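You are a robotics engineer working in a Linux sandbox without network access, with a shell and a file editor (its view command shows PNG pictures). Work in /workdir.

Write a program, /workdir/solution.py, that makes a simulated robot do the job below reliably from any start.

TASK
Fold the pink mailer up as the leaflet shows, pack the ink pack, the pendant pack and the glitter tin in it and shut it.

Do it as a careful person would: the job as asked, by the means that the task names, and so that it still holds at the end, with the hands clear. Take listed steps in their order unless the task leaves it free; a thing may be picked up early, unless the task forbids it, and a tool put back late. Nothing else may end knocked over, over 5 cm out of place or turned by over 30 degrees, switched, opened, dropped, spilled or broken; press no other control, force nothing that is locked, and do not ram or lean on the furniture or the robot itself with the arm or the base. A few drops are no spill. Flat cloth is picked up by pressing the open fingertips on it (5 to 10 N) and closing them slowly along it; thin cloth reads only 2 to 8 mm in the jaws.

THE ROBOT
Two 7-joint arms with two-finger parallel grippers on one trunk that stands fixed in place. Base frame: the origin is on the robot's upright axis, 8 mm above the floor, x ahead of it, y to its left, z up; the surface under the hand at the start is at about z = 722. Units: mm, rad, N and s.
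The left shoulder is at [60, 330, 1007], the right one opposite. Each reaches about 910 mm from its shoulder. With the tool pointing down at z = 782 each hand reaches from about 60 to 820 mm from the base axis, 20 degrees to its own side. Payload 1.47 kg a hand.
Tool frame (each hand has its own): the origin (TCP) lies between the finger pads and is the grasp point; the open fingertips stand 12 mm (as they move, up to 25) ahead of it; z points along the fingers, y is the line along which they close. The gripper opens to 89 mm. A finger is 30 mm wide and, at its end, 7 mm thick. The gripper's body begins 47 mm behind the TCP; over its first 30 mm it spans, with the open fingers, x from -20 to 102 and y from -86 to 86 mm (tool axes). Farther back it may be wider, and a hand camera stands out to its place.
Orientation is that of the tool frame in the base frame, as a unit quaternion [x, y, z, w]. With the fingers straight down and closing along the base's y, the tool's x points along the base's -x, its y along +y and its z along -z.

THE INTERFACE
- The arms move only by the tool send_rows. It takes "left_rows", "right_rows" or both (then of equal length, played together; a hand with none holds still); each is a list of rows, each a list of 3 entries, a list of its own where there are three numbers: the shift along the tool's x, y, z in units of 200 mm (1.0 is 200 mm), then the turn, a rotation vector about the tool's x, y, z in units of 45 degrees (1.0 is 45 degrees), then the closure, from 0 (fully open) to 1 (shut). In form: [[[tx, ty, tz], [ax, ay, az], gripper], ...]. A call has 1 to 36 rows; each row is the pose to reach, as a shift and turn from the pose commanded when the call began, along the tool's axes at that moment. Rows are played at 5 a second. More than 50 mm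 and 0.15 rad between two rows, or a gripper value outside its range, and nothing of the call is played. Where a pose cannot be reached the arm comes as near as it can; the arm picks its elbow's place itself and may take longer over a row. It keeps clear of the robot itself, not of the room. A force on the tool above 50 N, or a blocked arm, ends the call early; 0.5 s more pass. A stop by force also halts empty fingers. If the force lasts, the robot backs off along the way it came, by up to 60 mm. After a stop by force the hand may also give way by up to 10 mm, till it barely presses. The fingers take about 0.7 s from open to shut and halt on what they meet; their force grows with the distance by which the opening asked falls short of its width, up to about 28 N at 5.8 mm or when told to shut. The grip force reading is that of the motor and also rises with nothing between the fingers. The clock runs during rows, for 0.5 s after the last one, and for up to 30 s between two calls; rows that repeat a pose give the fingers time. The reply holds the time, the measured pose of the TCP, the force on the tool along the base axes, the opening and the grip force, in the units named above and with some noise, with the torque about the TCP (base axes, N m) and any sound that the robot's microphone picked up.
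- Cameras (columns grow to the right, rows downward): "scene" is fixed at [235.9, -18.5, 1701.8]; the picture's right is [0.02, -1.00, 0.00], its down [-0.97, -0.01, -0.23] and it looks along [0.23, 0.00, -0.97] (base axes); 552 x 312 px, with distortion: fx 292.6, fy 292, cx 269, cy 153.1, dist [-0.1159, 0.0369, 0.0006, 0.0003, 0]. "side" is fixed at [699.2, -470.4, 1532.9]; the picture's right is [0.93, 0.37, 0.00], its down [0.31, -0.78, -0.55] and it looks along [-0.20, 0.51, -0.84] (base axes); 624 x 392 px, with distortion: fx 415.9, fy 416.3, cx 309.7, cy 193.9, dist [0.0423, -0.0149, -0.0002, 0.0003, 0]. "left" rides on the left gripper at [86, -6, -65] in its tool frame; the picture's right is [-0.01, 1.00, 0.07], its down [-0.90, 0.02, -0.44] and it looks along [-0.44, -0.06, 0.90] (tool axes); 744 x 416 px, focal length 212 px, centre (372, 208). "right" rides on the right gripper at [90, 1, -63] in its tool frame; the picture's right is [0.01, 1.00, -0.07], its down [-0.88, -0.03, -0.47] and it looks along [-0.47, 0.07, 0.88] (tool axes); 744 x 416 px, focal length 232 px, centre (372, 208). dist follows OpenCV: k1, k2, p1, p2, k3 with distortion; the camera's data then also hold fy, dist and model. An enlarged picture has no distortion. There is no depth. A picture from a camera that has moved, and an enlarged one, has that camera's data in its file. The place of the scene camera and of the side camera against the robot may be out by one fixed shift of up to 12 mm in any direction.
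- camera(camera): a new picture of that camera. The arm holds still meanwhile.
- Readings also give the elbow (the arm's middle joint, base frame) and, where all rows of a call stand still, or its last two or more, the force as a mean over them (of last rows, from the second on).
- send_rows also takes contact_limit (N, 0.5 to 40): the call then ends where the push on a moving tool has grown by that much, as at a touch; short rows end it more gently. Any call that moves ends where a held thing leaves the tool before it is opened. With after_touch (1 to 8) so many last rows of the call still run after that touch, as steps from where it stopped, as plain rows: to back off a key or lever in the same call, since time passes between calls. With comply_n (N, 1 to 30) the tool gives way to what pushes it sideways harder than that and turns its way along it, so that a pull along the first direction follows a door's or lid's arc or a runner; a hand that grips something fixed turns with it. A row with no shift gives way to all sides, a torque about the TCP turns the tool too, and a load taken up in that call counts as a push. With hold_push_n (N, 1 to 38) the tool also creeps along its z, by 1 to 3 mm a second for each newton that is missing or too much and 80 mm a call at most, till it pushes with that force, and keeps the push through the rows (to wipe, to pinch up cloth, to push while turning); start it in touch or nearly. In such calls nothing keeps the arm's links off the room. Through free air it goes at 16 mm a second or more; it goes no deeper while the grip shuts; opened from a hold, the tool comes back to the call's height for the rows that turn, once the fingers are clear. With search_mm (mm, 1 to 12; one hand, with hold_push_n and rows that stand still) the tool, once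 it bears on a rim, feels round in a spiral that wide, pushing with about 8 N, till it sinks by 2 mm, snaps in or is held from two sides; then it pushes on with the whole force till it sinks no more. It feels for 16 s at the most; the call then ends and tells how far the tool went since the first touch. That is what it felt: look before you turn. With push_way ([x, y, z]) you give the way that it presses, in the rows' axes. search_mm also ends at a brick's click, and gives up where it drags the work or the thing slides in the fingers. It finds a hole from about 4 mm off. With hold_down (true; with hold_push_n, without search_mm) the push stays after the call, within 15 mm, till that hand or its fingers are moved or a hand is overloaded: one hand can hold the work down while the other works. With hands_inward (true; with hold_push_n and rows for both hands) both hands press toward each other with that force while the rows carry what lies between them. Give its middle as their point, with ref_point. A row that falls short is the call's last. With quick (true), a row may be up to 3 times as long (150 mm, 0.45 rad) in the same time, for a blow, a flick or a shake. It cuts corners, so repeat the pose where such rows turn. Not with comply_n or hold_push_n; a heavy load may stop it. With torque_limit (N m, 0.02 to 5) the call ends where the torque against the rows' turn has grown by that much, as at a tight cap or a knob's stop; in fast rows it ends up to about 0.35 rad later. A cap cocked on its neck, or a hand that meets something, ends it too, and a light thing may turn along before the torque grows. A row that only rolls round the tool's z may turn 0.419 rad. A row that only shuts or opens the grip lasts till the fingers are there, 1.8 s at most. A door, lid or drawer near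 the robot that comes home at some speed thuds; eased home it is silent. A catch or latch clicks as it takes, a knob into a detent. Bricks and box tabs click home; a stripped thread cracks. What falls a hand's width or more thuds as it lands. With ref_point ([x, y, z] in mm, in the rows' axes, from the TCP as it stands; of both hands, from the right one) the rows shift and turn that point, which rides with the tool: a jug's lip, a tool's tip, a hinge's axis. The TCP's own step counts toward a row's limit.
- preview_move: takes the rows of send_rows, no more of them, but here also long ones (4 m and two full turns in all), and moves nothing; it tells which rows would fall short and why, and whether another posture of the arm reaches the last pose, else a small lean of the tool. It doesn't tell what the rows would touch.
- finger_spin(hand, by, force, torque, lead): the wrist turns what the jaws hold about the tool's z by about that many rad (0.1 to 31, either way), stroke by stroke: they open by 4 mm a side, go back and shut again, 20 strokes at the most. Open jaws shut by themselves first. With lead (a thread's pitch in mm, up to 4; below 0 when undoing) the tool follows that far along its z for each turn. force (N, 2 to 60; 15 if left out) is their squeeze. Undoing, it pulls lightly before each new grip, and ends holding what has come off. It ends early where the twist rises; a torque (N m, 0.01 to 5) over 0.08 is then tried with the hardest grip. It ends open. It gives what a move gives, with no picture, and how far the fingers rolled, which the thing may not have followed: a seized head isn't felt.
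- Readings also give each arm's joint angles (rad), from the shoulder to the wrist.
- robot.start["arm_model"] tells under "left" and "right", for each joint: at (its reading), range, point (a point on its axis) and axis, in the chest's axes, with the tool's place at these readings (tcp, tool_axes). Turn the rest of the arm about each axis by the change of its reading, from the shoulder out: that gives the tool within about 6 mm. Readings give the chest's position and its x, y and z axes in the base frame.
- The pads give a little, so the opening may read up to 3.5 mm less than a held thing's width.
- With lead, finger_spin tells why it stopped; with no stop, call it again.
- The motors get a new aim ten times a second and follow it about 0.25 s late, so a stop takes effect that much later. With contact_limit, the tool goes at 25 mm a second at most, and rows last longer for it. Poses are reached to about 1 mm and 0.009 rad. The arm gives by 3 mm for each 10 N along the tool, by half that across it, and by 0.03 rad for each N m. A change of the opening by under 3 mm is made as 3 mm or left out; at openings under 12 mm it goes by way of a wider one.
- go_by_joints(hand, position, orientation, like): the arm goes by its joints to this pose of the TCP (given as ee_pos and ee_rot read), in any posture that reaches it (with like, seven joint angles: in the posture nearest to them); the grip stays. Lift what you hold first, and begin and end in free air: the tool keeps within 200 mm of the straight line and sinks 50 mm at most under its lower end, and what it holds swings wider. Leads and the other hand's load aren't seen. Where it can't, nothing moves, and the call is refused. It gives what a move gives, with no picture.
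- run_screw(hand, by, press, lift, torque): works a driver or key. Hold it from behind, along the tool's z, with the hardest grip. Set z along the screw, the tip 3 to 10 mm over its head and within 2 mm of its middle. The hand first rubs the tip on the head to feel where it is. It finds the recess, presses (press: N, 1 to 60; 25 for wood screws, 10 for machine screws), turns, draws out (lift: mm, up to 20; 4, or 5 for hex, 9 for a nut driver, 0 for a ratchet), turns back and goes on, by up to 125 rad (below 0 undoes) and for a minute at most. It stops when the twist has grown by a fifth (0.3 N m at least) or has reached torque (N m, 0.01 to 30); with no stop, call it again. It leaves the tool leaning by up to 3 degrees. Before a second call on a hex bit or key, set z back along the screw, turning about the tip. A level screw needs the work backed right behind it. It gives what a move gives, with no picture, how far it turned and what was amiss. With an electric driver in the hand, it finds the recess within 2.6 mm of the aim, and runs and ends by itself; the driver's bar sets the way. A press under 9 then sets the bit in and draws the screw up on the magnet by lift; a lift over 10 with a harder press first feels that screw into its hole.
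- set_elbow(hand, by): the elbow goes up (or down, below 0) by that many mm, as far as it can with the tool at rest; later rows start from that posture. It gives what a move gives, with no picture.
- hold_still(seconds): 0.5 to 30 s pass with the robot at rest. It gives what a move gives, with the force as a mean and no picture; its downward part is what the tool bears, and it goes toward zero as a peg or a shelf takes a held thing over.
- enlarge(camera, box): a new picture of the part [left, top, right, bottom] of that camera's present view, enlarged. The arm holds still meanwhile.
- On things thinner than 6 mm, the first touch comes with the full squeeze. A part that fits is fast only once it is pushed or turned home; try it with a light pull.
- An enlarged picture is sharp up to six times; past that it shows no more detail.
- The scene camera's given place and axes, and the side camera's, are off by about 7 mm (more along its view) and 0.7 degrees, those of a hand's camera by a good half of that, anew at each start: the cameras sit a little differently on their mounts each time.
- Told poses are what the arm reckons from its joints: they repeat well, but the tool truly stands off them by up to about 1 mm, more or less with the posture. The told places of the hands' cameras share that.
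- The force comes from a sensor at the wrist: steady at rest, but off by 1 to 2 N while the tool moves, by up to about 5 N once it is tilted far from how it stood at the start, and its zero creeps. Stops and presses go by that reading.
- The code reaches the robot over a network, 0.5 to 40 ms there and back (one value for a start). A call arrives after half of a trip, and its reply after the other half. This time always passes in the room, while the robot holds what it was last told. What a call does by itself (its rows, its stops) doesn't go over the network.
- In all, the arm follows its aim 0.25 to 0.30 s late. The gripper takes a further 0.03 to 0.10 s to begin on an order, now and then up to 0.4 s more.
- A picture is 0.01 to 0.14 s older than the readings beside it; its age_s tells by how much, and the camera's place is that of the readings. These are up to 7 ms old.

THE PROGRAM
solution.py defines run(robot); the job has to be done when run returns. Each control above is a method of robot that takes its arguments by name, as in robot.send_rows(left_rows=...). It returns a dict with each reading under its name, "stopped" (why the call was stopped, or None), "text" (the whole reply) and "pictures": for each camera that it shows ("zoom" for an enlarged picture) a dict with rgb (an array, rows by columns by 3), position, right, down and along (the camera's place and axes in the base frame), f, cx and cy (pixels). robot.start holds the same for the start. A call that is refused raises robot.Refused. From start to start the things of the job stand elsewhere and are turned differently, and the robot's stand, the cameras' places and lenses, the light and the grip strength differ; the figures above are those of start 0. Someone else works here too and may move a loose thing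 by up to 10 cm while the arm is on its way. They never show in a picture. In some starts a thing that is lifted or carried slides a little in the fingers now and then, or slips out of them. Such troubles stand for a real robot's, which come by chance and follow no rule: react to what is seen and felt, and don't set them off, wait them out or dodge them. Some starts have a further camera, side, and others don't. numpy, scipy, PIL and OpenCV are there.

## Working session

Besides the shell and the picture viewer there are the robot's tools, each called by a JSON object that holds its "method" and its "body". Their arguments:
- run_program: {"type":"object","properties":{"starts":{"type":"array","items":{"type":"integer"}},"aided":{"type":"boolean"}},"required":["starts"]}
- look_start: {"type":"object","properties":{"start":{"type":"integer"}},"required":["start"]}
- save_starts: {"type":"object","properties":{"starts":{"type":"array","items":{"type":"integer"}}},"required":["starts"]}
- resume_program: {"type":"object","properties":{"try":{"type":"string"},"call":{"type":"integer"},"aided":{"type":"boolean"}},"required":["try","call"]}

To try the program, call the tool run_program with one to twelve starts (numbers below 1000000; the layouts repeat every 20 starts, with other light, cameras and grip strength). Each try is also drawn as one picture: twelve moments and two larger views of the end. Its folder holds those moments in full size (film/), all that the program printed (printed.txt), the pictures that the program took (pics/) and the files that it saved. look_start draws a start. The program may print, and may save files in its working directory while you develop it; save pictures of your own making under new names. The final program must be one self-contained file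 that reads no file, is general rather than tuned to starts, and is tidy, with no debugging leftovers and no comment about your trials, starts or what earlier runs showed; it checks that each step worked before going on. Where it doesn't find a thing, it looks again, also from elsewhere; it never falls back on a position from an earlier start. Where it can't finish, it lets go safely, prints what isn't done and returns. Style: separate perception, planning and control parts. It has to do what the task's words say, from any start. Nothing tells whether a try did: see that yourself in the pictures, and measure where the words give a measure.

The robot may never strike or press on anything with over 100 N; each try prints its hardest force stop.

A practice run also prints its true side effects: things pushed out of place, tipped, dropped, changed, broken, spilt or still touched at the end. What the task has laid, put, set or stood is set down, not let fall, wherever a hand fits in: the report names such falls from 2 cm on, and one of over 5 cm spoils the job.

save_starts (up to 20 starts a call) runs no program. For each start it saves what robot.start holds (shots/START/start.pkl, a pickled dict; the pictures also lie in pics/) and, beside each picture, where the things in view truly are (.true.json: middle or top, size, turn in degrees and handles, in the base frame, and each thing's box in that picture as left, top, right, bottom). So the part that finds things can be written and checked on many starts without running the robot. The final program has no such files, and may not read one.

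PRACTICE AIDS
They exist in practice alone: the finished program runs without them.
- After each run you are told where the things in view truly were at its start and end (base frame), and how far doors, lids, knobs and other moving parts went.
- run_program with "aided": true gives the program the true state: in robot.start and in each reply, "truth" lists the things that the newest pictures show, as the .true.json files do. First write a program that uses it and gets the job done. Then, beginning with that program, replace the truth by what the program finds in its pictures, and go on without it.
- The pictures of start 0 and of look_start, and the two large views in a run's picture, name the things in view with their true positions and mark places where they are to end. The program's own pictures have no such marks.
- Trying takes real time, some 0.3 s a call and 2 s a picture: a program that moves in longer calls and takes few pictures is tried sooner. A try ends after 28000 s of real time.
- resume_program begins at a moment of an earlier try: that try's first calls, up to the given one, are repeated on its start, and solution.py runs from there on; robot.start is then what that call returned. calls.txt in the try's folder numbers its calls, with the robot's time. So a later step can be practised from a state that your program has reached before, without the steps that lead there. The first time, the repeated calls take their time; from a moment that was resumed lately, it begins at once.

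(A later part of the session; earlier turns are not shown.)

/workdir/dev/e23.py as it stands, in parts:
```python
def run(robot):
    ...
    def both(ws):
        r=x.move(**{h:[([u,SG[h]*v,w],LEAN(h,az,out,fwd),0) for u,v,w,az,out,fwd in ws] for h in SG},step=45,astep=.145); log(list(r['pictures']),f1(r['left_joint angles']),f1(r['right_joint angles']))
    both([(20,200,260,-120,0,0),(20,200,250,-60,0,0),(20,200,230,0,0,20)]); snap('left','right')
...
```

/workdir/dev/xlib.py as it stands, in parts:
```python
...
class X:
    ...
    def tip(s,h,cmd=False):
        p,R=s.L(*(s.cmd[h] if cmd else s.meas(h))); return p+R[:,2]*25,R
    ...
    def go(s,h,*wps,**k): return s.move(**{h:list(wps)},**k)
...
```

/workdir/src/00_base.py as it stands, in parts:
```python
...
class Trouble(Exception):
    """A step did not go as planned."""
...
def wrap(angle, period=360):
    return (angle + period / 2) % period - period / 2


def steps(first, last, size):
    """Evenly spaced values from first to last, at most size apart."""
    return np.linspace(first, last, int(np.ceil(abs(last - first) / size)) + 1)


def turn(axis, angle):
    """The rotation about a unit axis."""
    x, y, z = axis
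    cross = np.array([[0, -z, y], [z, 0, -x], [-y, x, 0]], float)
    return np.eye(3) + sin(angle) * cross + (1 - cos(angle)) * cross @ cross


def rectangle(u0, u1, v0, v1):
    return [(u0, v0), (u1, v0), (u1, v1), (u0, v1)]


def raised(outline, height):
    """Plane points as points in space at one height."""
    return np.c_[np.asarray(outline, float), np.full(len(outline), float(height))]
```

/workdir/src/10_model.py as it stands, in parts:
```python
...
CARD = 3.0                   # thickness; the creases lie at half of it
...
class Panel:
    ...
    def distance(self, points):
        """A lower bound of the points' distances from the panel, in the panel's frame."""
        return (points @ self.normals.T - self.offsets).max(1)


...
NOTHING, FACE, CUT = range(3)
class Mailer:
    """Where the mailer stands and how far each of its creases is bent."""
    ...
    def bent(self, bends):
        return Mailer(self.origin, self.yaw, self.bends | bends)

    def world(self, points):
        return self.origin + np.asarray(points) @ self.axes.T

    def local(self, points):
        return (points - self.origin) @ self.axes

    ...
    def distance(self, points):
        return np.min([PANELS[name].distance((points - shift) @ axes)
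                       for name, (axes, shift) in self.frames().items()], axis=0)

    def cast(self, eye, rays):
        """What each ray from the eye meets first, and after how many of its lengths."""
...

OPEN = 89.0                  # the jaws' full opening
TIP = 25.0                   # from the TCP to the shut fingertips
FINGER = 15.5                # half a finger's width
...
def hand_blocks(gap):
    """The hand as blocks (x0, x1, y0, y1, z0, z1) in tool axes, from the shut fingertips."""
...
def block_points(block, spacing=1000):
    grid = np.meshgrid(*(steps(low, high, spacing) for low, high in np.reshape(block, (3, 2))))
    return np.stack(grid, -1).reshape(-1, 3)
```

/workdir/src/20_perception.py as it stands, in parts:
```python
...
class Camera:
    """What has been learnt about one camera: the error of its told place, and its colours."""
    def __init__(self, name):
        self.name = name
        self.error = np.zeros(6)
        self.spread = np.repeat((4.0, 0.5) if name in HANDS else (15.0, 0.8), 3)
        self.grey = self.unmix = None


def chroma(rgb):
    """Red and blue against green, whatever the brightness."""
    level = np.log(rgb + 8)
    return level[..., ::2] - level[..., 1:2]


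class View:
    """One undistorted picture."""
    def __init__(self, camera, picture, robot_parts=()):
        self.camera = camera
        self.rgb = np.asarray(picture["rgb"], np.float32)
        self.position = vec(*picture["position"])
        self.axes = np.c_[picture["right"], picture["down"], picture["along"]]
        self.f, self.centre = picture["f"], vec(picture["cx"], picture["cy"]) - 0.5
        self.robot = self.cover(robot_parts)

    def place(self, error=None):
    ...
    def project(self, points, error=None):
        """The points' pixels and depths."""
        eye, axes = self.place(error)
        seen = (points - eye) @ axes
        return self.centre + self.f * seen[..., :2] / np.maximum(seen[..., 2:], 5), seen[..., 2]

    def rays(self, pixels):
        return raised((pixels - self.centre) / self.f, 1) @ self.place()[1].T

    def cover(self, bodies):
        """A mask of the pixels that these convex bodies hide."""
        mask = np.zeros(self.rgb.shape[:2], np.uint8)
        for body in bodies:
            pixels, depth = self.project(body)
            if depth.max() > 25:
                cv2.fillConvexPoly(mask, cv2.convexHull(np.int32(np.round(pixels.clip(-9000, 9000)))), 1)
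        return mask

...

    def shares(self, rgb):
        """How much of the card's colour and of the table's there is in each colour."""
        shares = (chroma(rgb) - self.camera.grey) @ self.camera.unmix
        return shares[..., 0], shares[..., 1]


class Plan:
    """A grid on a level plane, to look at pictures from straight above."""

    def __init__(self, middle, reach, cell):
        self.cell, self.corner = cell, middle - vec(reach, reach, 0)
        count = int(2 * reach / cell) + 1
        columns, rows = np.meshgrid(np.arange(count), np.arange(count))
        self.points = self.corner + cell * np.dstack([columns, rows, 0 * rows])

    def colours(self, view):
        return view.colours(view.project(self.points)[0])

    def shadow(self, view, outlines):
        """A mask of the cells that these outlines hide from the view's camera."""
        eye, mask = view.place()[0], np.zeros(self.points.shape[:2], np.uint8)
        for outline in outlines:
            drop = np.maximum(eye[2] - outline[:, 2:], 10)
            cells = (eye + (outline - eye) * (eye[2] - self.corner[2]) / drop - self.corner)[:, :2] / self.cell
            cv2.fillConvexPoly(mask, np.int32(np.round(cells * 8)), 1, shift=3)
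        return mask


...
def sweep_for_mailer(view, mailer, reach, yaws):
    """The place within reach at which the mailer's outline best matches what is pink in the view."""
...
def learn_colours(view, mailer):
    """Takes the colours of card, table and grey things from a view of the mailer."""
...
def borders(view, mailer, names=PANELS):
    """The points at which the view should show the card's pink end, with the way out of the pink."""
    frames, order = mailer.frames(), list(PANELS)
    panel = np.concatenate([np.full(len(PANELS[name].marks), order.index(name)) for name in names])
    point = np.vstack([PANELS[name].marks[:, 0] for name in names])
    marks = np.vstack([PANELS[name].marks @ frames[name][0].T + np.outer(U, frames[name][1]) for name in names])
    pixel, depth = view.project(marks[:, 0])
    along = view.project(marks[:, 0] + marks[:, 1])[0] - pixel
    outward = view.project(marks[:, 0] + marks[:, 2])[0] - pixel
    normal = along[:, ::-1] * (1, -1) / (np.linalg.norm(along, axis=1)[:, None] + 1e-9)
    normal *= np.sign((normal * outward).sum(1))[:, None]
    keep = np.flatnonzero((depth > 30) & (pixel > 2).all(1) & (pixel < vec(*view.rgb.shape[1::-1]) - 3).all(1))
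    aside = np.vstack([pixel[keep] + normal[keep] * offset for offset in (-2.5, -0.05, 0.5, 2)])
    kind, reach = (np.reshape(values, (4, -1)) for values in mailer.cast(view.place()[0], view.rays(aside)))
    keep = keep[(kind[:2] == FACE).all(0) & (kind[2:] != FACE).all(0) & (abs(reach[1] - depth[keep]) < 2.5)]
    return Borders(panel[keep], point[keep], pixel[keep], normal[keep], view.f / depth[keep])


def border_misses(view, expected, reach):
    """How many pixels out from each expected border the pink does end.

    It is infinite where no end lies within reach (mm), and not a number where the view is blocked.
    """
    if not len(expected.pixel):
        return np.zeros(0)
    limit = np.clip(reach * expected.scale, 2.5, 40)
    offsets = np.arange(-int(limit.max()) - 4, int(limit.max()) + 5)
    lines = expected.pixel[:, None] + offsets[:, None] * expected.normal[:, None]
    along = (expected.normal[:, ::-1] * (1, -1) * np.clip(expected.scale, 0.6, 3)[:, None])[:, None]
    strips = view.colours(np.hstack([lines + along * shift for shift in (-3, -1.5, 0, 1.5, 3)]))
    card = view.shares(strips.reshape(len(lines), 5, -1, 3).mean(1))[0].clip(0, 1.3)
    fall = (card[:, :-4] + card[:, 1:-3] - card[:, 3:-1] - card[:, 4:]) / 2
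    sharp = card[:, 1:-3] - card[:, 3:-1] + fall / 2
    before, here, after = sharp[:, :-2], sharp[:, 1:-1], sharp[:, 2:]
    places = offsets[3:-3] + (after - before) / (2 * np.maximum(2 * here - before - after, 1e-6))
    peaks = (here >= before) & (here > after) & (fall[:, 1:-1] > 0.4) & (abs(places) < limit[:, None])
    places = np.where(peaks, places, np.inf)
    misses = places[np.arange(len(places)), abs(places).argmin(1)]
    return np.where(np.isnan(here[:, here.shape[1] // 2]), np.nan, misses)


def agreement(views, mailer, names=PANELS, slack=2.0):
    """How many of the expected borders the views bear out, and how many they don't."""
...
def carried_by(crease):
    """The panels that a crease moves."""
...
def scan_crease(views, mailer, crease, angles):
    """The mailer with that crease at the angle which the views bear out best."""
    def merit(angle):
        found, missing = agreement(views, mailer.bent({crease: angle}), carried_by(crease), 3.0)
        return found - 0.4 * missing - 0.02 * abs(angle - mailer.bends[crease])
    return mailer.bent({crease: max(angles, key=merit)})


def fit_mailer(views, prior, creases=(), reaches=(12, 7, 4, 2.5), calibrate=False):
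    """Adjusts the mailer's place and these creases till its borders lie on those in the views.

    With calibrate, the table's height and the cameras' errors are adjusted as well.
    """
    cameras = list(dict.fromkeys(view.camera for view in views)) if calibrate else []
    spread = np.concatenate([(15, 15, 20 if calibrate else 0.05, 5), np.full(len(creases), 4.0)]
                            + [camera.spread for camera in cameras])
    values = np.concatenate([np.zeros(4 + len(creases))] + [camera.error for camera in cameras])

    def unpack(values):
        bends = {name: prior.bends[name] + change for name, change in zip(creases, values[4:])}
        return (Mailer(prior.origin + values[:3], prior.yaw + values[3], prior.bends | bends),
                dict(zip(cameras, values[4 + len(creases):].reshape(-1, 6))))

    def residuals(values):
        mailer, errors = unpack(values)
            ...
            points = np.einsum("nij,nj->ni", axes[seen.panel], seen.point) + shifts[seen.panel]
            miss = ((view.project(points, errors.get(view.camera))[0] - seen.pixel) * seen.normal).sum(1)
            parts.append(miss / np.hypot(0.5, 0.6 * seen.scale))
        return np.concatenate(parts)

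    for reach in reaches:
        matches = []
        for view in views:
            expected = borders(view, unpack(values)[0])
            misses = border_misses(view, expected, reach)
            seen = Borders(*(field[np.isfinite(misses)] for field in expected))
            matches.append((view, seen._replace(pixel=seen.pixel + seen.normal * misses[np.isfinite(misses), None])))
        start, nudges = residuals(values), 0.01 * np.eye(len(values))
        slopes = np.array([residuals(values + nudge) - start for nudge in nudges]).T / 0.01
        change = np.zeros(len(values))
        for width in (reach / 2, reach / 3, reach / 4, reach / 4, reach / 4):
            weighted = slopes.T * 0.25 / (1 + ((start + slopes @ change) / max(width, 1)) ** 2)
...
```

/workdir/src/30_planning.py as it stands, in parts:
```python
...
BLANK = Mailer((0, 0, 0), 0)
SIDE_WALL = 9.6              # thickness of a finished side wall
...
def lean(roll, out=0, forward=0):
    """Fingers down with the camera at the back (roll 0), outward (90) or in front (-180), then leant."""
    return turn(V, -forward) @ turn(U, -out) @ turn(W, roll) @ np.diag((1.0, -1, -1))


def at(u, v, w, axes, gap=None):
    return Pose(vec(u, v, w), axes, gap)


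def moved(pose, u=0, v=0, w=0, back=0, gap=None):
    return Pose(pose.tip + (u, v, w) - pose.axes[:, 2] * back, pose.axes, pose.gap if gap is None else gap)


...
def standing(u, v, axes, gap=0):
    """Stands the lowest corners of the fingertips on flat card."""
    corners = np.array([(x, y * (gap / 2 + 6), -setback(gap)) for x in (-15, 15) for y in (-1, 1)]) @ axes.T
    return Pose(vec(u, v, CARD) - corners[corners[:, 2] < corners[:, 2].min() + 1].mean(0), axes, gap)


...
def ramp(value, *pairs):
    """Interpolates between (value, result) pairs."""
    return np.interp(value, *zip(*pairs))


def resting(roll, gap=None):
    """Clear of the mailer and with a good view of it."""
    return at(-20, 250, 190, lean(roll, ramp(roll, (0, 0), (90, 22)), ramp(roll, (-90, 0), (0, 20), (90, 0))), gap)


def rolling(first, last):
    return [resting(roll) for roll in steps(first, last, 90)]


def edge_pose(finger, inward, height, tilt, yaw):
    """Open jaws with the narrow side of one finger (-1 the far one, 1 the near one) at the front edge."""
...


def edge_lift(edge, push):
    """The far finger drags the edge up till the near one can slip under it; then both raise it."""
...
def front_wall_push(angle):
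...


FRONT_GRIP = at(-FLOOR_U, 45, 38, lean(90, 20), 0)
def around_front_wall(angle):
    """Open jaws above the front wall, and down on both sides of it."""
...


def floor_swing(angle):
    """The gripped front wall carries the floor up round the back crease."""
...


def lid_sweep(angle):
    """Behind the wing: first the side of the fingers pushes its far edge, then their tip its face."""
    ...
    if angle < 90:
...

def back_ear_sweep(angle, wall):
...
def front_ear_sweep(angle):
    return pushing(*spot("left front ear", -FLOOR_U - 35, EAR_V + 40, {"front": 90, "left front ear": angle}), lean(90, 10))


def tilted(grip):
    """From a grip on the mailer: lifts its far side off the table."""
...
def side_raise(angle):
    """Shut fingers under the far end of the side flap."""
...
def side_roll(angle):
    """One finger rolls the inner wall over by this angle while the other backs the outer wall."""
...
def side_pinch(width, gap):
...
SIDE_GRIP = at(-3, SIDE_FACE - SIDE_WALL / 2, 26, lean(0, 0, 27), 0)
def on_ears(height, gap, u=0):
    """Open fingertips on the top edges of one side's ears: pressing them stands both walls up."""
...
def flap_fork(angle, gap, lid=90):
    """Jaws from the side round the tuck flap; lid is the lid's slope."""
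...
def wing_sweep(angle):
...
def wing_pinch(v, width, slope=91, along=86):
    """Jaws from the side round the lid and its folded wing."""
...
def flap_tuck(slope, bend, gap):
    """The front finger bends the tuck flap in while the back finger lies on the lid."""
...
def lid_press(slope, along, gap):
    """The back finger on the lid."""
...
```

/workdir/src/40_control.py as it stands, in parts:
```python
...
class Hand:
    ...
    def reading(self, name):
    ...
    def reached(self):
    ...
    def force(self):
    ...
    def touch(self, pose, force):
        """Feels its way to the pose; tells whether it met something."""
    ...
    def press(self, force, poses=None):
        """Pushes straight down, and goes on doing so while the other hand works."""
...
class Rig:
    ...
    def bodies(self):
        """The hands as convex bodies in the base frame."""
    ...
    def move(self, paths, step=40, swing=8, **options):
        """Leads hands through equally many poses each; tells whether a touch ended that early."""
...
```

View /workdir/v/b.png

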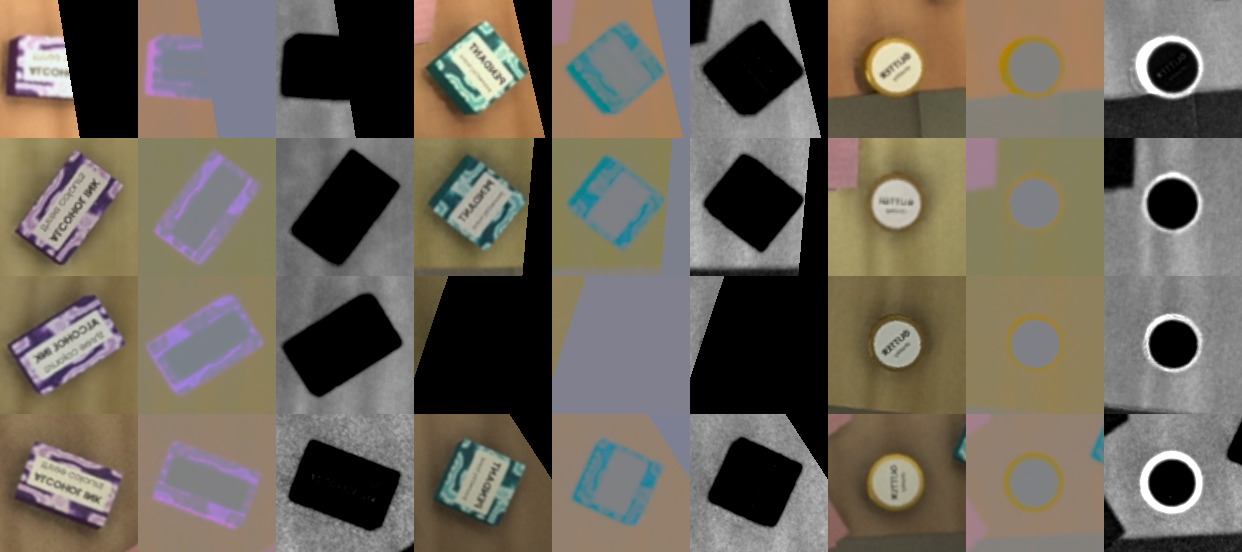

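```bash
cd /workdir && python3 - <<'E'
p='/workdir/src/10_model.py'; s=open(p).read()
s=s.replace('''OPEN = 89.0 ''','''# The face is what stands out from the table in a picture: length, width, corner radius and depth.
# The tint is the colour of its print, and period the turn after which it looks the same.
Thing = namedtuple("Thing", "name length width face tint period")
THINGS = (Thing("ink pack", 77, 46.5, (77, 46.5, 1, 17), (0.12, 0.35), 180),
          Thing("pendant pack", 52, 52, (52, 52, 1, 17), (-0.33, 0.05), 90),
          Thing("glitter tin", 47.5, 47.5, (39, 39, 19.5, 0), (0.17, -0.45), 15))
THING_HEIGHT = 17.0

OPEN = 89.0 ''')
open(p,'w').write(s)
p='/workdir/src/20_perception.py'; s=open(p).read()
s=s.replace('''self.spread = np.repeat((4.0, 0.5) if name in HANDS else (15.0, 0.8), 3)''','''self.spread = vec(4, 4, 10, 0.5, 0.5, 0.5) * (1 if name in HANDS else 2.5)''')
s=s.replace('''        self.robot = self.cover(robot_parts)
''','''        self.robot_parts, self.clear = robot_parts, None
        self.blot_out_robot()
''')
a=s.index('    def cover(self'); b=s.index('    def shares(')
s=s[:a]+'''    def blot_out_robot(self):
        self.clear = self.rgb.copy()
        for part in self.robot_parts:
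            pixels, depth = self.project(part)
            if depth.max() > 25:
                cv2.fillConvexPoly(self.clear, cv2.convexHull(np.int32(np.round(pixels.clip(-9000, 9000)))), (np.nan,) * 3)

    def colours(self, pixels):
        """The colours at these pixels; not a number off the picture and on the robot."""
        return cv2.remap(self.clear, np.float32(pixels), None, cv2.INTER_LINEAR, borderValue=(np.nan,) * 3)

'''+s[b:]
s=s.replace('''    aside = np.vstack([pixel[keep] + normal[keep] * offset for offset in (-2.5, -0.05, 0.5, 2)])
    kind, reach = (np.reshape(values, (4, -1)) for values in mailer.cast(view.place()[0], view.rays(aside)))
    keep = keep[(kind[:2] == FACE).all(0) & (kind[2:] != FACE).all(0) & (abs(reach[1] - depth[keep]) < 2.5)]
''','''    offsets = (-2.5, -0.05, 0.5, 2, 1 + 4 * view.f / depth[keep, None])
    aside = np.vstack([pixel[keep] + normal[keep] * offset for offset in offsets])
    kind, reach = (np.reshape(values, (5, -1)) for values in mailer.cast(view.place()[0], view.rays(aside)))
    ends = (kind[2:4] == CUT).all(0) | (kind[2:] != FACE).all(0)
    keep = keep[(kind[:2] == FACE).all(0) & ends & (abs(reach[1] - depth[keep]) < 2.5)]
''')
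s=s.replace('''    card = view.shares(strips.reshape(len(lines), 5, -1, 3).mean(1))[0].clip(0, 1.3)
''','''    card, table = view.shares(strips.reshape(len(lines), 5, -1, 3).mean(1))
    middle = len(offsets) // 2
    in_view = (card + table)[:, middle - 4:middle + 5].max(1) > 0.45
    card = card.clip(0, 1.3)
''').replace("return np.where(np.isnan(here[:, here.shape[1] // 2]), np.nan, misses)","return np.where(in_view, misses, np.nan)")
s=s.replace('''def fit_mailer(views, prior, creases=(), reaches=(12, 7, 4, 2.5), calibrate=False):
    """Adjusts the mailer's place and these creases till its borders lie on those in the views.

    With calibrate, the table's height and the cameras' errors are adjusted as well.
    """
    cameras = list(dict.fromkeys(view.camera for view in views)) if calibrate else []
    spread = np.concatenate([(15, 15, 20 if calibrate else 0.05, 5), np.full(len(creases), 4.0)]
                            + [camera.spread for camera in cameras])
''','''def fit_mailer(views, prior, reaches, names=PANELS, creases=(), cameras=(), height_spread=0.05):
    """Adjusts the mailer's place, these creases and these cameras' errors to the named panels' borders."""
    spread = np.concatenate([(15, 15, height_spread, 5), np.full(len(creases), 3.0)]
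                            + [camera.spread for camera in cameras])
''').replace("expected = borders(view, unpack(values)[0])","expected = borders(view, unpack(values)[0], names)")
s+='''

def calibrate(views, mailer, height_spread):
    """Finds the flat blank and, with it as their target, the errors of the cameras."""
    cameras = list(dict.fromkeys(view.camera for view in views))
    for reaches in ((30, 20, 12, 7), (4, 2.5, 2.5)):
        mailer = fit_mailer(views, mailer, reaches, cameras=cameras, height_spread=height_spread)
        for view in views:
            view.blot_out_robot()
    return mailer


def track(views, before, expected):
    """Follows the mailer through a step that should have left some creases at the expected angles."""
    changed = {name for crease in expected for name in carried_by(crease)}
    mailer = fit_mailer(views, before.bent(expected), (18, 10, 5), [name for name in PANELS if name not in changed])
    for crease in (name for name in PANELS if name in expected):
        low, high = sorted((before.bends[crease], expected[crease]))
        mailer = scan_crease(views, mailer, crease, steps(max(low - 15, min(low, 0)), high + 20, 3))
    loose = {name for crease in PANELS if mailer.bends[crease] > 8 for name in carried_by(crease)}
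    return fit_mailer(views, mailer, (8, 5, 3, 2.5), creases=[name for name in PANELS if name in loose])


def confidence(views, mailer):
    found, missing = agreement(views, mailer)
    return found / (found + missing + 10)


Sighting = namedtuple("Sighting", "score foot yaw")


def spot_thing(view, thing, middle, reach, cell):
    """The best match for a thing that lies within reach of middle, on that level."""
    length, width, corner, depth = thing.face
    top, bottom = (Plan(middle + W * height, reach + 60, cell) for height in (THING_HEIGHT, THING_HEIGHT - depth))
    card, table = view.shares(np.array([top.colours(view), bottom.colours(view)]))
    ground = np.minimum(card + table, 2 + 2.5 * table).max(0)
    solid = np.float32(np.nan_to_num((0.8 - ground) / 0.5, nan=0.5).clip(0, 1))
    tint = np.nan_to_num(chroma(top.colours(view)) - view.camera.grey)
    strength = tint @ thing.tint / np.dot(thing.tint, thing.tint)
    tinted = np.float32((strength > 0.4) & (tint @ thing.tint > 0.85 * np.linalg.norm(tint, axis=-1) * np.hypot(*thing.tint)))
    grid, blur, found = Plan(np.zeros(3), 60, cell).points, 1.5 + cell, []
    for yaw in np.arange(0, thing.period if corner < 10 else 1, 3 * cell):
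        beyond = abs(grid @ turn(W, yaw))[..., :2] - (length / 2 - corner, width / 2 - corner)
        outside = np.linalg.norm(beyond.clip(0), axis=-1) + beyond.max(-1).clip(None, 0) - corner
        band = abs(outside) * np.exp(-(outside / blur) ** 2 / 2)
        parts = (band * (outside < 0), band * (outside > 0), outside < 5)
        within, around, printed = (cv2.matchTemplate(image, np.float32(part / part.sum()), cv2.TM_CCORR)
                                   for image, part in zip((solid, solid, tinted), parts))
        _, score, _, best = cv2.minMaxLoc((within - around) * (printed / 0.12).clip(0, 1))
        found.append(Sighting(score, middle + vec(*best, 0) * cell - vec(reach, reach, 0), yaw))
    return max(found, key=lambda sighting: sighting.score)
'''
open(p,'w').write(s)
E
cat >> src/30_planning.py <<'E'


# Where each thing is set down (u, and v toward the left), and where its front is then pushed to.
BERTHS = {"ink pack": (-12, -37, None), "pendant pack": (-8, 37, 9), "glitter tin": (-26, 37, None)}
CARRY_LEAN = 24              # keeps the camera off the lid and lets it look straight down
TURNING_PLACE = (110, 295)   # a hand may roll here without meeting a wing


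def holding(u, v, floor, roll, gap=None):
    """Jaws round a thing whose foot is at that height."""
    return at(u, v, floor + 3 + FINGER * sin(CARRY_LEAN) - 2, turn(W, roll) @ lean(0, 0, CARRY_LEAN), gap)


def choose_roll(thing, place, yaw, rolls, mailer, neighbours):
    """The roll within the wrist's range at which a thing is best picked up."""
    gap = thing.width + 24
    hand = np.vstack([block_points(block, 12) for block in hand_blocks(gap)])
    toward_free = np.degrees(np.arctan2(*(vec(170, 0) - place)[::-1]))

    def cost(roll):
        pose = holding(*place, 0, np.clip(roll, *rolls))
        points = hand @ pose.axes.T + pose.tip
        way = vec(*(TURNING_PLACE - place), 0)
        room = min(mailer.distance(points + W * 35 * (share > 0) + way * share).min() for share in (0, 0.3, 0.6))
        low = points[points[:, 2] < THING_HEIGHT + 3, :2]
        for middle, radius in neighbours:
            room = min(room, np.linalg.norm(low - middle, axis=1).min() - radius + 8)
        return (40 * max(0, 15 - room) + 30 * abs(roll - np.clip(roll, *rolls))
                + max(60, abs(wrap(roll - toward_free))) + 0.1 * abs(roll))

    return float(np.clip(min(np.arange(yaw % thing.period - 360, 360, thing.period), key=cost), *rolls))
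E
cat > src/50_job.py <<'E'
# ======================================================================== the job

class Job:
    """The leaflet's steps. The first hand lifts the front wall while the second holds the blank."""

    def __init__(self, robot):
        self.robot, self.rig = robot, Rig(robot)
        self.cameras = {name: Camera(name) for name in ("scene",) + HANDS}
        self.first, self.second = self.rig.hands.values()

    def stages(self):
        return [("finding the blank", self.survey),
                ("raising the front wall", self.raise_front_wall),
                ("creasing the back wall", self.crease_back_wall),
                ("raising the back wall", self.raise_back_wall),
                ("folding the ears in", self.fold_ears),
                ("raising the side walls", self.raise_side_walls),
                ("locking the first side wall", self.lock_first_side),
                ("locking the second side wall", self.lock_second_side),
                ("packing the things", self.pack_things),
                ("bending the flap and the wings", self.bend_lid_flaps),
                ("shutting the lid", self.shut_lid)]

    # -------------------------------------------------------------------- looking

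    @property
    def mailer(self):
        return self.rig.frame

    def view(self, name, points=None):
        """A new picture; with points, of the part that shows them."""
        whole = self.robot.start["pictures"][name]
        size = vec(*np.shape(whole["rgb"])[1::-1])
        box = [0, 0, *size]
        if points is not None:
            pixels = View(self.cameras[name], whole).project(points)[0]
            box = [*(pixels.min(0) - 12).clip(0, size - 40), *(pixels.max(0) + 12).clip(40, size)]
        picture = self.robot.enlarge(camera=name, box=[int(edge) for edge in box])["pictures"]["zoom"]
        return View(self.cameras[name], picture, self.rig.bodies())

    def views(self, expected=None):
        outlines = self.mailer.outlines() + self.mailer.bent(expected or {}).outlines()
        return [self.view("scene", np.vstack(outlines))] + [self.view(name) for name in HANDS]

    def look(self, expected=None):
        """Finds the mailer anew; tells how its creases stand."""
        expected = expected or {}
        views = self.views(expected)
        found = track(views, self.mailer, expected)
        if confidence(views, found) < 0.5:
            views.append(self.view("scene"))
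            rough = sweep_for_mailer(views[-1], self.mailer.bent(expected), 130, self.mailer.yaw + steps(-36, 36, 3))[1]
            again = track(views, Mailer(rough.origin, rough.yaw, self.mailer.bends), expected)
            found = max(found, again, key=lambda mailer: confidence(views, mailer))
            if confidence(views, found) < 0.25:
                raise Trouble("the cameras don't show the mailer as it should stand")
        self.rig.frame = found
        return found.bends

    def insist(self, action, failure, tries=3):
        """Repeats an action till it tells that it worked."""
        if not any(action() for _ in range(tries)):
            raise Trouble(failure)

    def both(self, *poses):
        self.rig.move({self.first: poses, self.second: poses}, step=45, swing=8.5)

    # -------------------------------------------------------------------- 1: the flat blank

    def survey(self):
        views = [self.view(name) for name in self.cameras]
        below_hands = (self.first.aim.tip + self.second.aim.tip) / 2 - W * 270
        score, self.rig.frame = sweep_for_mailer(views[0], Mailer(below_hands, 0), 300, steps(-60, 60, 3))
        if score < 0.1:
            raise Trouble("the scene camera doesn't show the blank")
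        self.both(*(moved(pose, w=50) for pose in rolling(-120, 0)))
        views += [self.view(name) for name in HANDS]
        self.both(resting(90))
        views += [self.view(name) for name in self.cameras] + [self.view("scene", np.vstack(self.mailer.outlines()))]
        self.rig.frame = sweep_for_mailer(views[5], self.mailer, 130, self.mailer.yaw + steps(-30, 30, 2))[1]
        for view in views[3:6]:
            learn_colours(view, self.mailer)
        self.rig.frame = calibrate(views, self.mailer, 30)
        if self.mailer.local(np.zeros(3))[1] < 0:
            self.first, self.second = self.second, self.first
        probe = standing(15, 20, lean(90))
        self.rig.move({self.first: rolling(0, -180), self.second: [moved(probe, w=w) for w in (150, 80, 25)]}, 45, 8.5)
        if not self.second.touch(moved(probe, w=-20), 4):
            raise Trouble("the table is not where the cameras show it")
        height = self.second.reached.tip[2] - CARD
        self.rig.frame = calibrate(views, Mailer(self.mailer.origin + W * height, self.mailer.yaw), 0.05)
        self.second.rise(40)

    # -------------------------------------------------------------------- 2: front and back walls

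    def pin(self, hand, pose, force, brace=0):
        """Holds the card down, and again if it has been moved meanwhile."""
        def attempt():
            hand.pin(pose, force, brace)
            self.look()
            if np.linalg.norm(hand.reached.tip - pose.tip) < 12:
                return True
            hand.rise(90)
            return False
        self.insist(attempt, "the card could not be held down")

    def raise_front_wall(self):
        hand, helper = self.first, self.second
        hand.go(moved(edge_pose(-1, -4, 90, 0, 0), u=-10))
        self.pin(helper, standing(15, 20, lean(90, 22), OPEN), 32, 4)
        self.insist(lambda: self.lift_front_edge(hand), "the front edge could not be lifted", 5)
        helper.rise(25)
        self.pin(helper, standing(35, 60, lean(90, 22)), 32, 4)
        self.insist(lambda: self.push_front_wall(hand), "the front wall does not stay up")
        hand.go(moved(hand.pose, u=-15, w=110))
        hand.go(*rolling(-180, 90), swing=8.5)
        helper.rise(35)

    def lift_front_edge(self, hand):
        start = edge_pose(-1, -4, -2.5, -2, 4)
        hand.go(moved(start, w=28), moved(start, w=6))
        hand.go(start, step=2)
        pose = start
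        while -hand.force[0] < 7 + 0.5 * max(0, hand.force[2]) and pose.tip[0] < start.tip[0] + 18:
            pose = moved(pose, u=1.5, w=-0.5 * (hand.force[2] < 5))
            hand.go(pose, step=1)
        edge = hand.reached.tip[0] - start.tip[0] - 4
        drag, slip, rise = edge_lift(edge, pose.tip[0] - hand.reached.tip[0])
        hand.go(*drag, *slip, step=2, swing=1.8)
        hand.go(*rise, step=5)
        hand.go(*(moved(pose, u=-3) for pose in rise[::-2]), edge_pose(1, -8, 8, 0, 0), edge_pose(1, -12, 50, 0, 0))
        return self.look({"front": 21})["front"] > 14

    def push_front_wall(self, hand):
        path = [front_wall_push(angle) for angle in steps(max(14, self.mailer.bends["front"] - 8), 152, 8)]
        hand.go(moved(path[0], u=-18, w=30), moved(path[0], u=-18, w=20), moved(path[0], u=-16), moved(path[0], u=-16))
        hand.go(*path, step=9)
        hand.go(*(front_wall_push(angle) for angle in steps(140, 50, 15)))
        return self.look({"front": 80, "left front ear": -9, "right front ear": -9})["front"] > 62

    def grip_front_wall(self, hand):
        def attempt():
            above, low = around_front_wall(self.mailer.bends["front"])
            hand.go(above, low)
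            hand.go(moved(FRONT_GRIP, u=-1.5, gap=18), *[FRONT_GRIP] * 3, moved(FRONT_GRIP, w=-2))
            self.look({"front": 90})
            if 1.5 < hand.reached.gap < 6 and np.linalg.norm(hand.reached.tip - FRONT_GRIP.tip) < 12:
                return True
            self.leave_front_wall(hand)
            return False
        self.insist(attempt, "the front wall could not be gripped")

    def leave_front_wall(self, hand, rests_at=71):
        hand.go(*[moved(hand.pose, u=-2, gap=44)] * 2)
        hand.go(*around_front_wall(rests_at)[::-1])
        self.look({"front": rests_at})

    def crease_back_wall(self):
        hand, helper = self.first, self.second

        def attempt():
            self.pin(helper, standing(108, 60, lean(90, 20, -12)), 28)
            self.grip_front_wall(hand)
            hand.go(*(floor_swing(angle) for angle in [*steps(5, 82, 5), *steps(75, 40, 7)]))
            helper.rise(20)
            helper.go(at(120, 90, 100, helper.pose.axes), at(120, 250, 170, helper.pose.axes), resting(90))
            hand.go(*(floor_swing(angle) for angle in steps(35, 0, 5)))
            return self.look({"back": 27})["back"] > 12
        self.insist(attempt, "the back wall does not take a crease", 1)
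        self.leave_front_wall(hand)

    def raise_back_wall(self):
        hand, helper = self.second, self.first
        hold = standing(0, 215, lean(90, 25), OPEN)
        helper.go(at(-60, 100, 125, hold.axes), moved(hold, w=115))
        self.pin(helper, hold, 20)

        def attempt():
            slope = self.mailer.bends["back"] + 0.65 * self.mailer.bends["lid"]
            path = [lid_sweep(angle) for angle in steps(slope, 152, 4)]
            hand.go(moved(path[0], u=30, v=60, back=90), moved(path[0], u=20, back=60), moved(path[0], u=18))
            hand.go(*path, step=16)
            hand.go(*(lid_sweep(angle) for angle in steps(146, 56, 7)))
            hand.go(moved(hand.pose, v=70, back=60), resting(90))
            return self.look({"back": 67, "lid": 0})["back"] > 58
        self.insist(attempt, "the back wall does not stay up")
        helper.rise(115)

    # -------------------------------------------------------------------- 3: ears

    def fold_ears(self):
        for hand in (self.second, self.first):
            self.grip_front_wall(hand.other)
            self.insist(lambda: self.fold_back_ear(hand), "a back ear does not stay in")
            self.insist(lambda: self.fold_front_ear(hand), "a front ear does not stay in")
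            if hand is self.second:
                self.leave_front_wall(self.first)
                self.first.go(at(0, 220, 130, lean(90, 25)))

    def fold_back_ear(self, hand):
        ear = f"{hand.name} back ear"
        path = [back_ear_sweep(angle, self.mailer.bends["back"]) for angle in steps(0, 172, 10)]
        if self.mailer.bends[ear] < 45:
            hand.go(at(125, 230, 110, path[0].axes, 0), at(125, 152, 28, path[0].axes), *path[:4], step=25)
        else:
            hand.go(moved(path[4], back=90))
        hand.go(*path[4:], *path[-2:6:-1], step=14)
        hand.go(moved(hand.pose, back=100))
        return self.look({ear: 86})[ear] > 76

    def fold_front_ear(self, hand):
        ear = f"{hand.name} front ear"
        path = [front_ear_sweep(angle) for angle in steps(self.mailer.bends[ear] - 22, 172, 10)]
        hand.go(moved(path[0], v=10, w=68), path[0])
        hand.go(*path, *(front_ear_sweep(angle) for angle in steps(160, 85, 15)), step=14)
        hand.go(moved(hand.pose, v=20, w=80), at(-20, 190, 140, lean(90, 20)))
        return self.look({ear: 87})[ear] > 76

    # -------------------------------------------------------------------- 4: outer side walls

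    def raise_side_walls(self):
        self.crease_side(self.first)
        self.first.go(at(-40, 230, 150, lean(45, 20)), at(-60, 170, 140, lean(90, 20)))
        self.leave_front_wall(self.second)
        self.second.go(at(-20, 230, 150, lean(90, 20)))
        self.grip_front_wall(self.first)
        self.crease_side(self.second)

    def crease_side(self, hand):
        helper, wall = hand.other, f"{hand.name} outer"

        def attempt():
            grip, under = moved(FRONT_GRIP, w=-2), side_raise(12)
            hand.go(at(-20, 300, 120, under.axes, 0))
            helper.go(tilted(grip), step=5, swing=1.5)
            hand.go(moved(under, v=35), under)
            helper.go(grip, step=5, swing=1.5)
            hand.go(*(side_raise(angle) for angle in steps(15, 95, 4)))
            hand.go(*(side_raise(angle) for angle in steps(88, 28, 10)), moved(side_raise(28), v=45, w=15),
                    at(-30, 280, 150, lean(0, 20, 18)))
            return self.look({wall: 41})[wall] > 25
        self.insist(attempt, "a side wall does not take a crease")

    # -------------------------------------------------------------------- 5: inner side walls

    def lock_first_side(self):
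        hand, helper = self.second, self.first
        self.leave_front_wall(helper)
        helper.go(on_ears(112, OPEN, -10), on_ears(84, OPEN))
        helper.go(*(on_ears(*pair) for pair in ((75, OPEN), (71, 87), (68, 80), (65, 73), (63, 66), (62, 66))), step=1.5)
        helper.press(12)
        self.look({"front": 90, "back": 90})
        self.start_roll(hand)
        helper.go(on_ears(66, 66, -2), step=2)
        self.finish_roll(hand)
        self.grip_side_wall(hand)
        helper.rise(60)
        helper.go(at(-30, 220, 150, lean(45, 15, 10)), at(-30, 280, 150, lean(0, 20, 18), 0))

    def lock_second_side(self):
        self.look({"front": 88, "back": 88})
        self.start_roll(self.first)
        self.finish_roll(self.first)
        self.both(*[moved(SIDE_GRIP, gap=35)] * 2)
        self.both(moved(SIDE_GRIP, u=-25, w=75), resting(0))

    def start_roll(self, hand):
        first = max(12, self.mailer.bends[f"{hand.name} outer"] - 12)
        hand.go(moved(side_raise(first), v=45, w=15), side_raise(first))
        hand.go(*(side_raise(angle) for angle in steps(first, 90, 7)))
        hand.go(*(side_roll(angle) for angle in steps(10, 60, 5)), step=4, swing=2)

    def finish_roll(self, hand):
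        hand.go(*(side_roll(angle) for angle in steps(70, 175, 5)), step=4, swing=2)
        for _ in range(6):
            hand.go(*(side_pinch(width, 0) for width in (20, 13, 11, 11)))
            if hand.reached.gap < 11:
                break
            hand.go(*(side_pinch(width, width) for width in (30, 36, 36)))
        else:
            raise Trouble("an inner wall's tabs do not reach their slots")
        hand.go(*[moved(side_pinch(SIDE_WALL, 13), w=0.5)] * 2)
        hand.go(moved(SIDE_GRIP, gap=13), step=4)
        hand.go(*[moved(SIDE_GRIP, gap=10)] * 3)
        hand.touch(moved(SIDE_GRIP, w=-21, gap=10), 28)
        hand.go(moved(SIDE_GRIP, w=-6, gap=10), moved(SIDE_GRIP, gap=35), moved(SIDE_GRIP, gap=35))
        outer, ledge, inner = (f"{hand.name} {name}" for name in ("outer", "ledge", "inner"))
        self.rig.frame = self.mailer.bent({outer: 90, ledge: 90, inner: 90})
        self.look()

    def grip_side_wall(self, hand):
        hand.go(moved(SIDE_GRIP, gap=35), moved(SIDE_GRIP, gap=15), SIDE_GRIP, SIDE_GRIP)
        if not 6 < hand.reached.gap < 13:
            raise Trouble("the side wall could not be gripped")

    # -------------------------------------------------------------------- packing

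    def pack_things(self):
        for thing in THINGS:
            self.insist(lambda: self.pack(thing), f"the {thing.name} could not be packed", 5)

    def find_things(self):
        middle = self.mailer.world((150, 0, 0))
        corners = self.mailer.world(raised(rectangle(-150, 480, -480, 450), 0))
        views = [self.view("scene", corners)] + [self.view(name) for name in HANDS]
        return {thing: max((spot_thing(view, thing, middle, 480, 3) for view in views), key=lambda seen: seen.score)
                for thing in THINGS}

    def pack(self, thing):
        self.look()
        sightings = self.find_things()
        seen = sightings.pop(thing)
        if seen.score < 0.45:
            raise Trouble(f"the {thing.name} is nowhere to be seen")
        hand = self.rig.hands["left" if self.mailer.local(seen.foot)[1] > 0 else "right"]
        neighbours = [((hand.mirror @ self.mailer.local(other.foot))[:2], np.hypot(kind.length, kind.width) / 2)
                      for kind, other in sightings.items() if other.score > 0.45]
        packed = self.pick_up(hand, thing, seen, neighbours) and self.set_in(hand, thing)
        hand.go(resting(0, OPEN))
        return packed

    def pick_up(self, hand, thing, seen, neighbours):
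        hand.go(holding(*TURNING_PLACE, 110, 0, OPEN))
        wrist = np.degrees(hand.reading("joint angles")[6])
        rolls, roll = (-160 - wrist, 160 - wrist), 0.0

        def place():
            return (hand.mirror @ self.mailer.local(seen.foot))[:2], (seen.yaw - self.mailer.yaw) * SIDE[hand.name]

        roll = choose_roll(thing, *place(), rolls, BLANK.bent(self.mailer.bends), neighbours)
        hand.go(*(holding(*TURNING_PLACE, 90, angle) for angle in steps(0, roll, 60)), holding(*place()[0], 60, roll))
        for _ in range(3):
            before, seen = seen, spot_thing(self.view(hand.name), thing, seen.foot, 110, 1)
            if seen.score < 0.5:
                break
            roll += wrap(place()[1] - roll, thing.period) * (thing.period > 45)
            if np.linalg.norm(seen.foot - before.foot) < 15:
                hand.go(holding(*place()[0], 25, roll, thing.width + 24), holding(*place()[0], 0, roll), step=15)
                hand.go(*[moved(hand.pose, gap=gap) for gap in (thing.width + 8, *[thing.width - 10] * 3)])
                break
            hand.go(holding(*place()[0], 60, roll))
        hand.go(holding(*hand.pose.tip[:2], 28, roll), step=15)
        hand.go(*(holding(*TURNING_PLACE, 28, angle) for angle in steps(roll, 0, 60)))
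        return abs(hand.reached.gap - thing.width) < 8

    def set_in(self, hand, thing):
        u, v, push = BERTHS[thing.name]
        v, width = v * SIDE[hand.name], hand.reached.gap
        hand.go(holding(u - 10, 260, 28, 0), holding(u - 10, 195, 28, 0))
        self.look()
        hand.go(holding(u - 10, 175, 82, 0), holding(u - 6, v, 82, 0), holding(u, v, 60, 0), holding(u, v, 12, 0))
        if hand.reached.gap < thing.width - 8:
            hand.go(holding(u - 6, v, 90, 0))
            return False
        hand.touch(holding(u, v, 0, 0), 3)
        hand.go(*[moved(hand.pose, gap=width + 9)] * 2)
        hand.go(holding(u, v, 28, 0), step=15)
        if push is not None:
            front = u - thing.length / 2 - FINGER
            hand.go(holding(u, v, 28, 0, 24), holding(front - 2, v, 28, 0), holding(front - 2, v, 8, 0))
            hand.go(holding(push - FINGER * cos(CARRY_LEAN), v, 6, 0), step=6)
        hand.go(holding(u - 10, v, 40, 0), holding(u - 10, v, 100, 0))
        return True

    # -------------------------------------------------------------------- 6: tuck flap and wings

    def bend_lid_flaps(self):
        hand, helper = self.first, self.second
        self.look()
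        helper.go(moved(SIDE_GRIP, u=-25, w=75, gap=35))
        self.grip_side_wall(helper)
        self.insist(lambda: self.bend_flap(hand), "the tuck flap does not take a crease")
        self.insist(lambda: self.sweep_wing(hand), "a wing does not take a crease")
        self.pinch_wing(hand, 65, 70)
        hand.go(wing_pinch(68, 45, along=70), step=6)
        hand.go(wing_pinch(165, 55, along=70), at(-40, 190, 150, lean(90, 20)))
        self.look({f"{hand.name} wing": 100})
        helper.go(*[moved(SIDE_GRIP, gap=35)] * 2)
        helper.go(moved(SIDE_GRIP, u=-25, w=75, gap=35), at(-20, 210, 150, lean(45, 30, 10)))
        self.grip_front_wall(hand)
        self.insist(lambda: self.sweep_wing(helper), "a wing does not take a crease")

    def bend_flap(self, hand):
        hand.go(at(0, 220, 200, lean(45, 30, 10)), moved(flap_fork(0, 36), back=110))
        bends = self.look()
        first, lid = bends["flap"], 180 - bends["back"] - bends["lid"]
        hand.go(moved(flap_fork(first, 36, lid), back=70), flap_fork(first, 36, lid))
        hand.go(*(flap_fork(angle, 6.2, lid) for angle in [first, first, *steps(first, 132, 5)]))
        hand.go(*(flap_fork(angle, 6.2, lid) for angle in steps(125, 65, 10)), *[flap_fork(65, 36, lid)] * 2)
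        hand.go(moved(flap_fork(65, 36, lid), back=130), at(40, 230, 190, lean(90, 55)))
        return self.look({"flap": 67})["flap"] > 50

    def sweep_wing(self, hand):
        wing = f"{hand.name} wing"
        path = [wing_sweep(angle) for angle in steps(-20, 120, 10)]
        hand.go(moved(path[0], v=75, w=25), path[0])
        hand.go(*path, step=9)
        hand.go(at(35, 160, 140, path[-1].axes), at(35, 200, 170, path[-1].axes))
        return self.look({wing: 56})[wing] > 35

    def pinch_wing(self, hand, v, along):
        hand.go(*(wing_pinch(depth, 48, along=along) for depth in (175, 160)))
        hand.go(wing_pinch(80, 48, along=along), wing_pinch(v, 45, along=along), step=12)
        hand.go(wing_pinch(v, 25, along=along), *[moved(wing_pinch(v, 8.8, along=along), gap=0)] * 2, step=4)

    # -------------------------------------------------------------------- 7: the lid

    def shut_lid(self):
        hand, carrier = self.first, self.second

        def carried(slope):
            return moved(wing_pinch(73, 8.8, slope), gap=0)

        self.pinch_wing(carrier, 73, 86)
        self.rig.frame = self.mailer.bent({f"{carrier.name} wing": 172})
        self.leave_front_wall(hand, 89)
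        hand.go(at(-60, 200, 240, lean(90, 15), OPEN))
        carrier.go(*(carried(slope) for slope in steps(90, 40, 5)), step=9)
        self.look({"lid": 50})
        start = flap_tuck(40, 50, OPEN)
        hand.go(moved(start, w=50), start)
        hand.go(*(flap_tuck(40, bend, ramp(bend, (67, OPEN), (113, 76))) for bend in steps(60, 113, 10)), step=4)
        slopes = steps(38, 21, 2)
        self.rig.move({hand: [flap_tuck(slope, 113, 76) for slope in slopes], carrier: [carried(slope) for slope in slopes]})
        carrier.go(*[wing_pinch(73, 14, 21)] * 3)
        carrier.go(wing_pinch(150, 14, 21, 110), step=10)
        hand.go(lid_press(20, 62, 84), lid_press(10, 68, OPEN), lid_press(3, 72, OPEN), step=3)
        hand.touch(moved(lid_press(0, 72, OPEN), w=-8), 15)
        hand.rise(70)
        self.both(resting(90))
        self.rig.frame = self.mailer.bent({"flap": 89, f"{carrier.name} wing": 100})
        if self.look({"lid": 91})["lid"] < 85:
            raise Trouble("the lid does not stay shut")


def run(robot):
    job = Job(robot)
    stages = job.stages()
    for index, (name, stage) in enumerate(stages):
        try:
            stage()
        except (Trouble, robot.Refused) as trouble:
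            print(f"Stopped while {name}: {trouble}.")
            print("Not done:", ", ".join(name for name, _ in stages[index:]))
            return
    print("The mailer is folded, packed and shut.")
E
```

```text
(no output)
```

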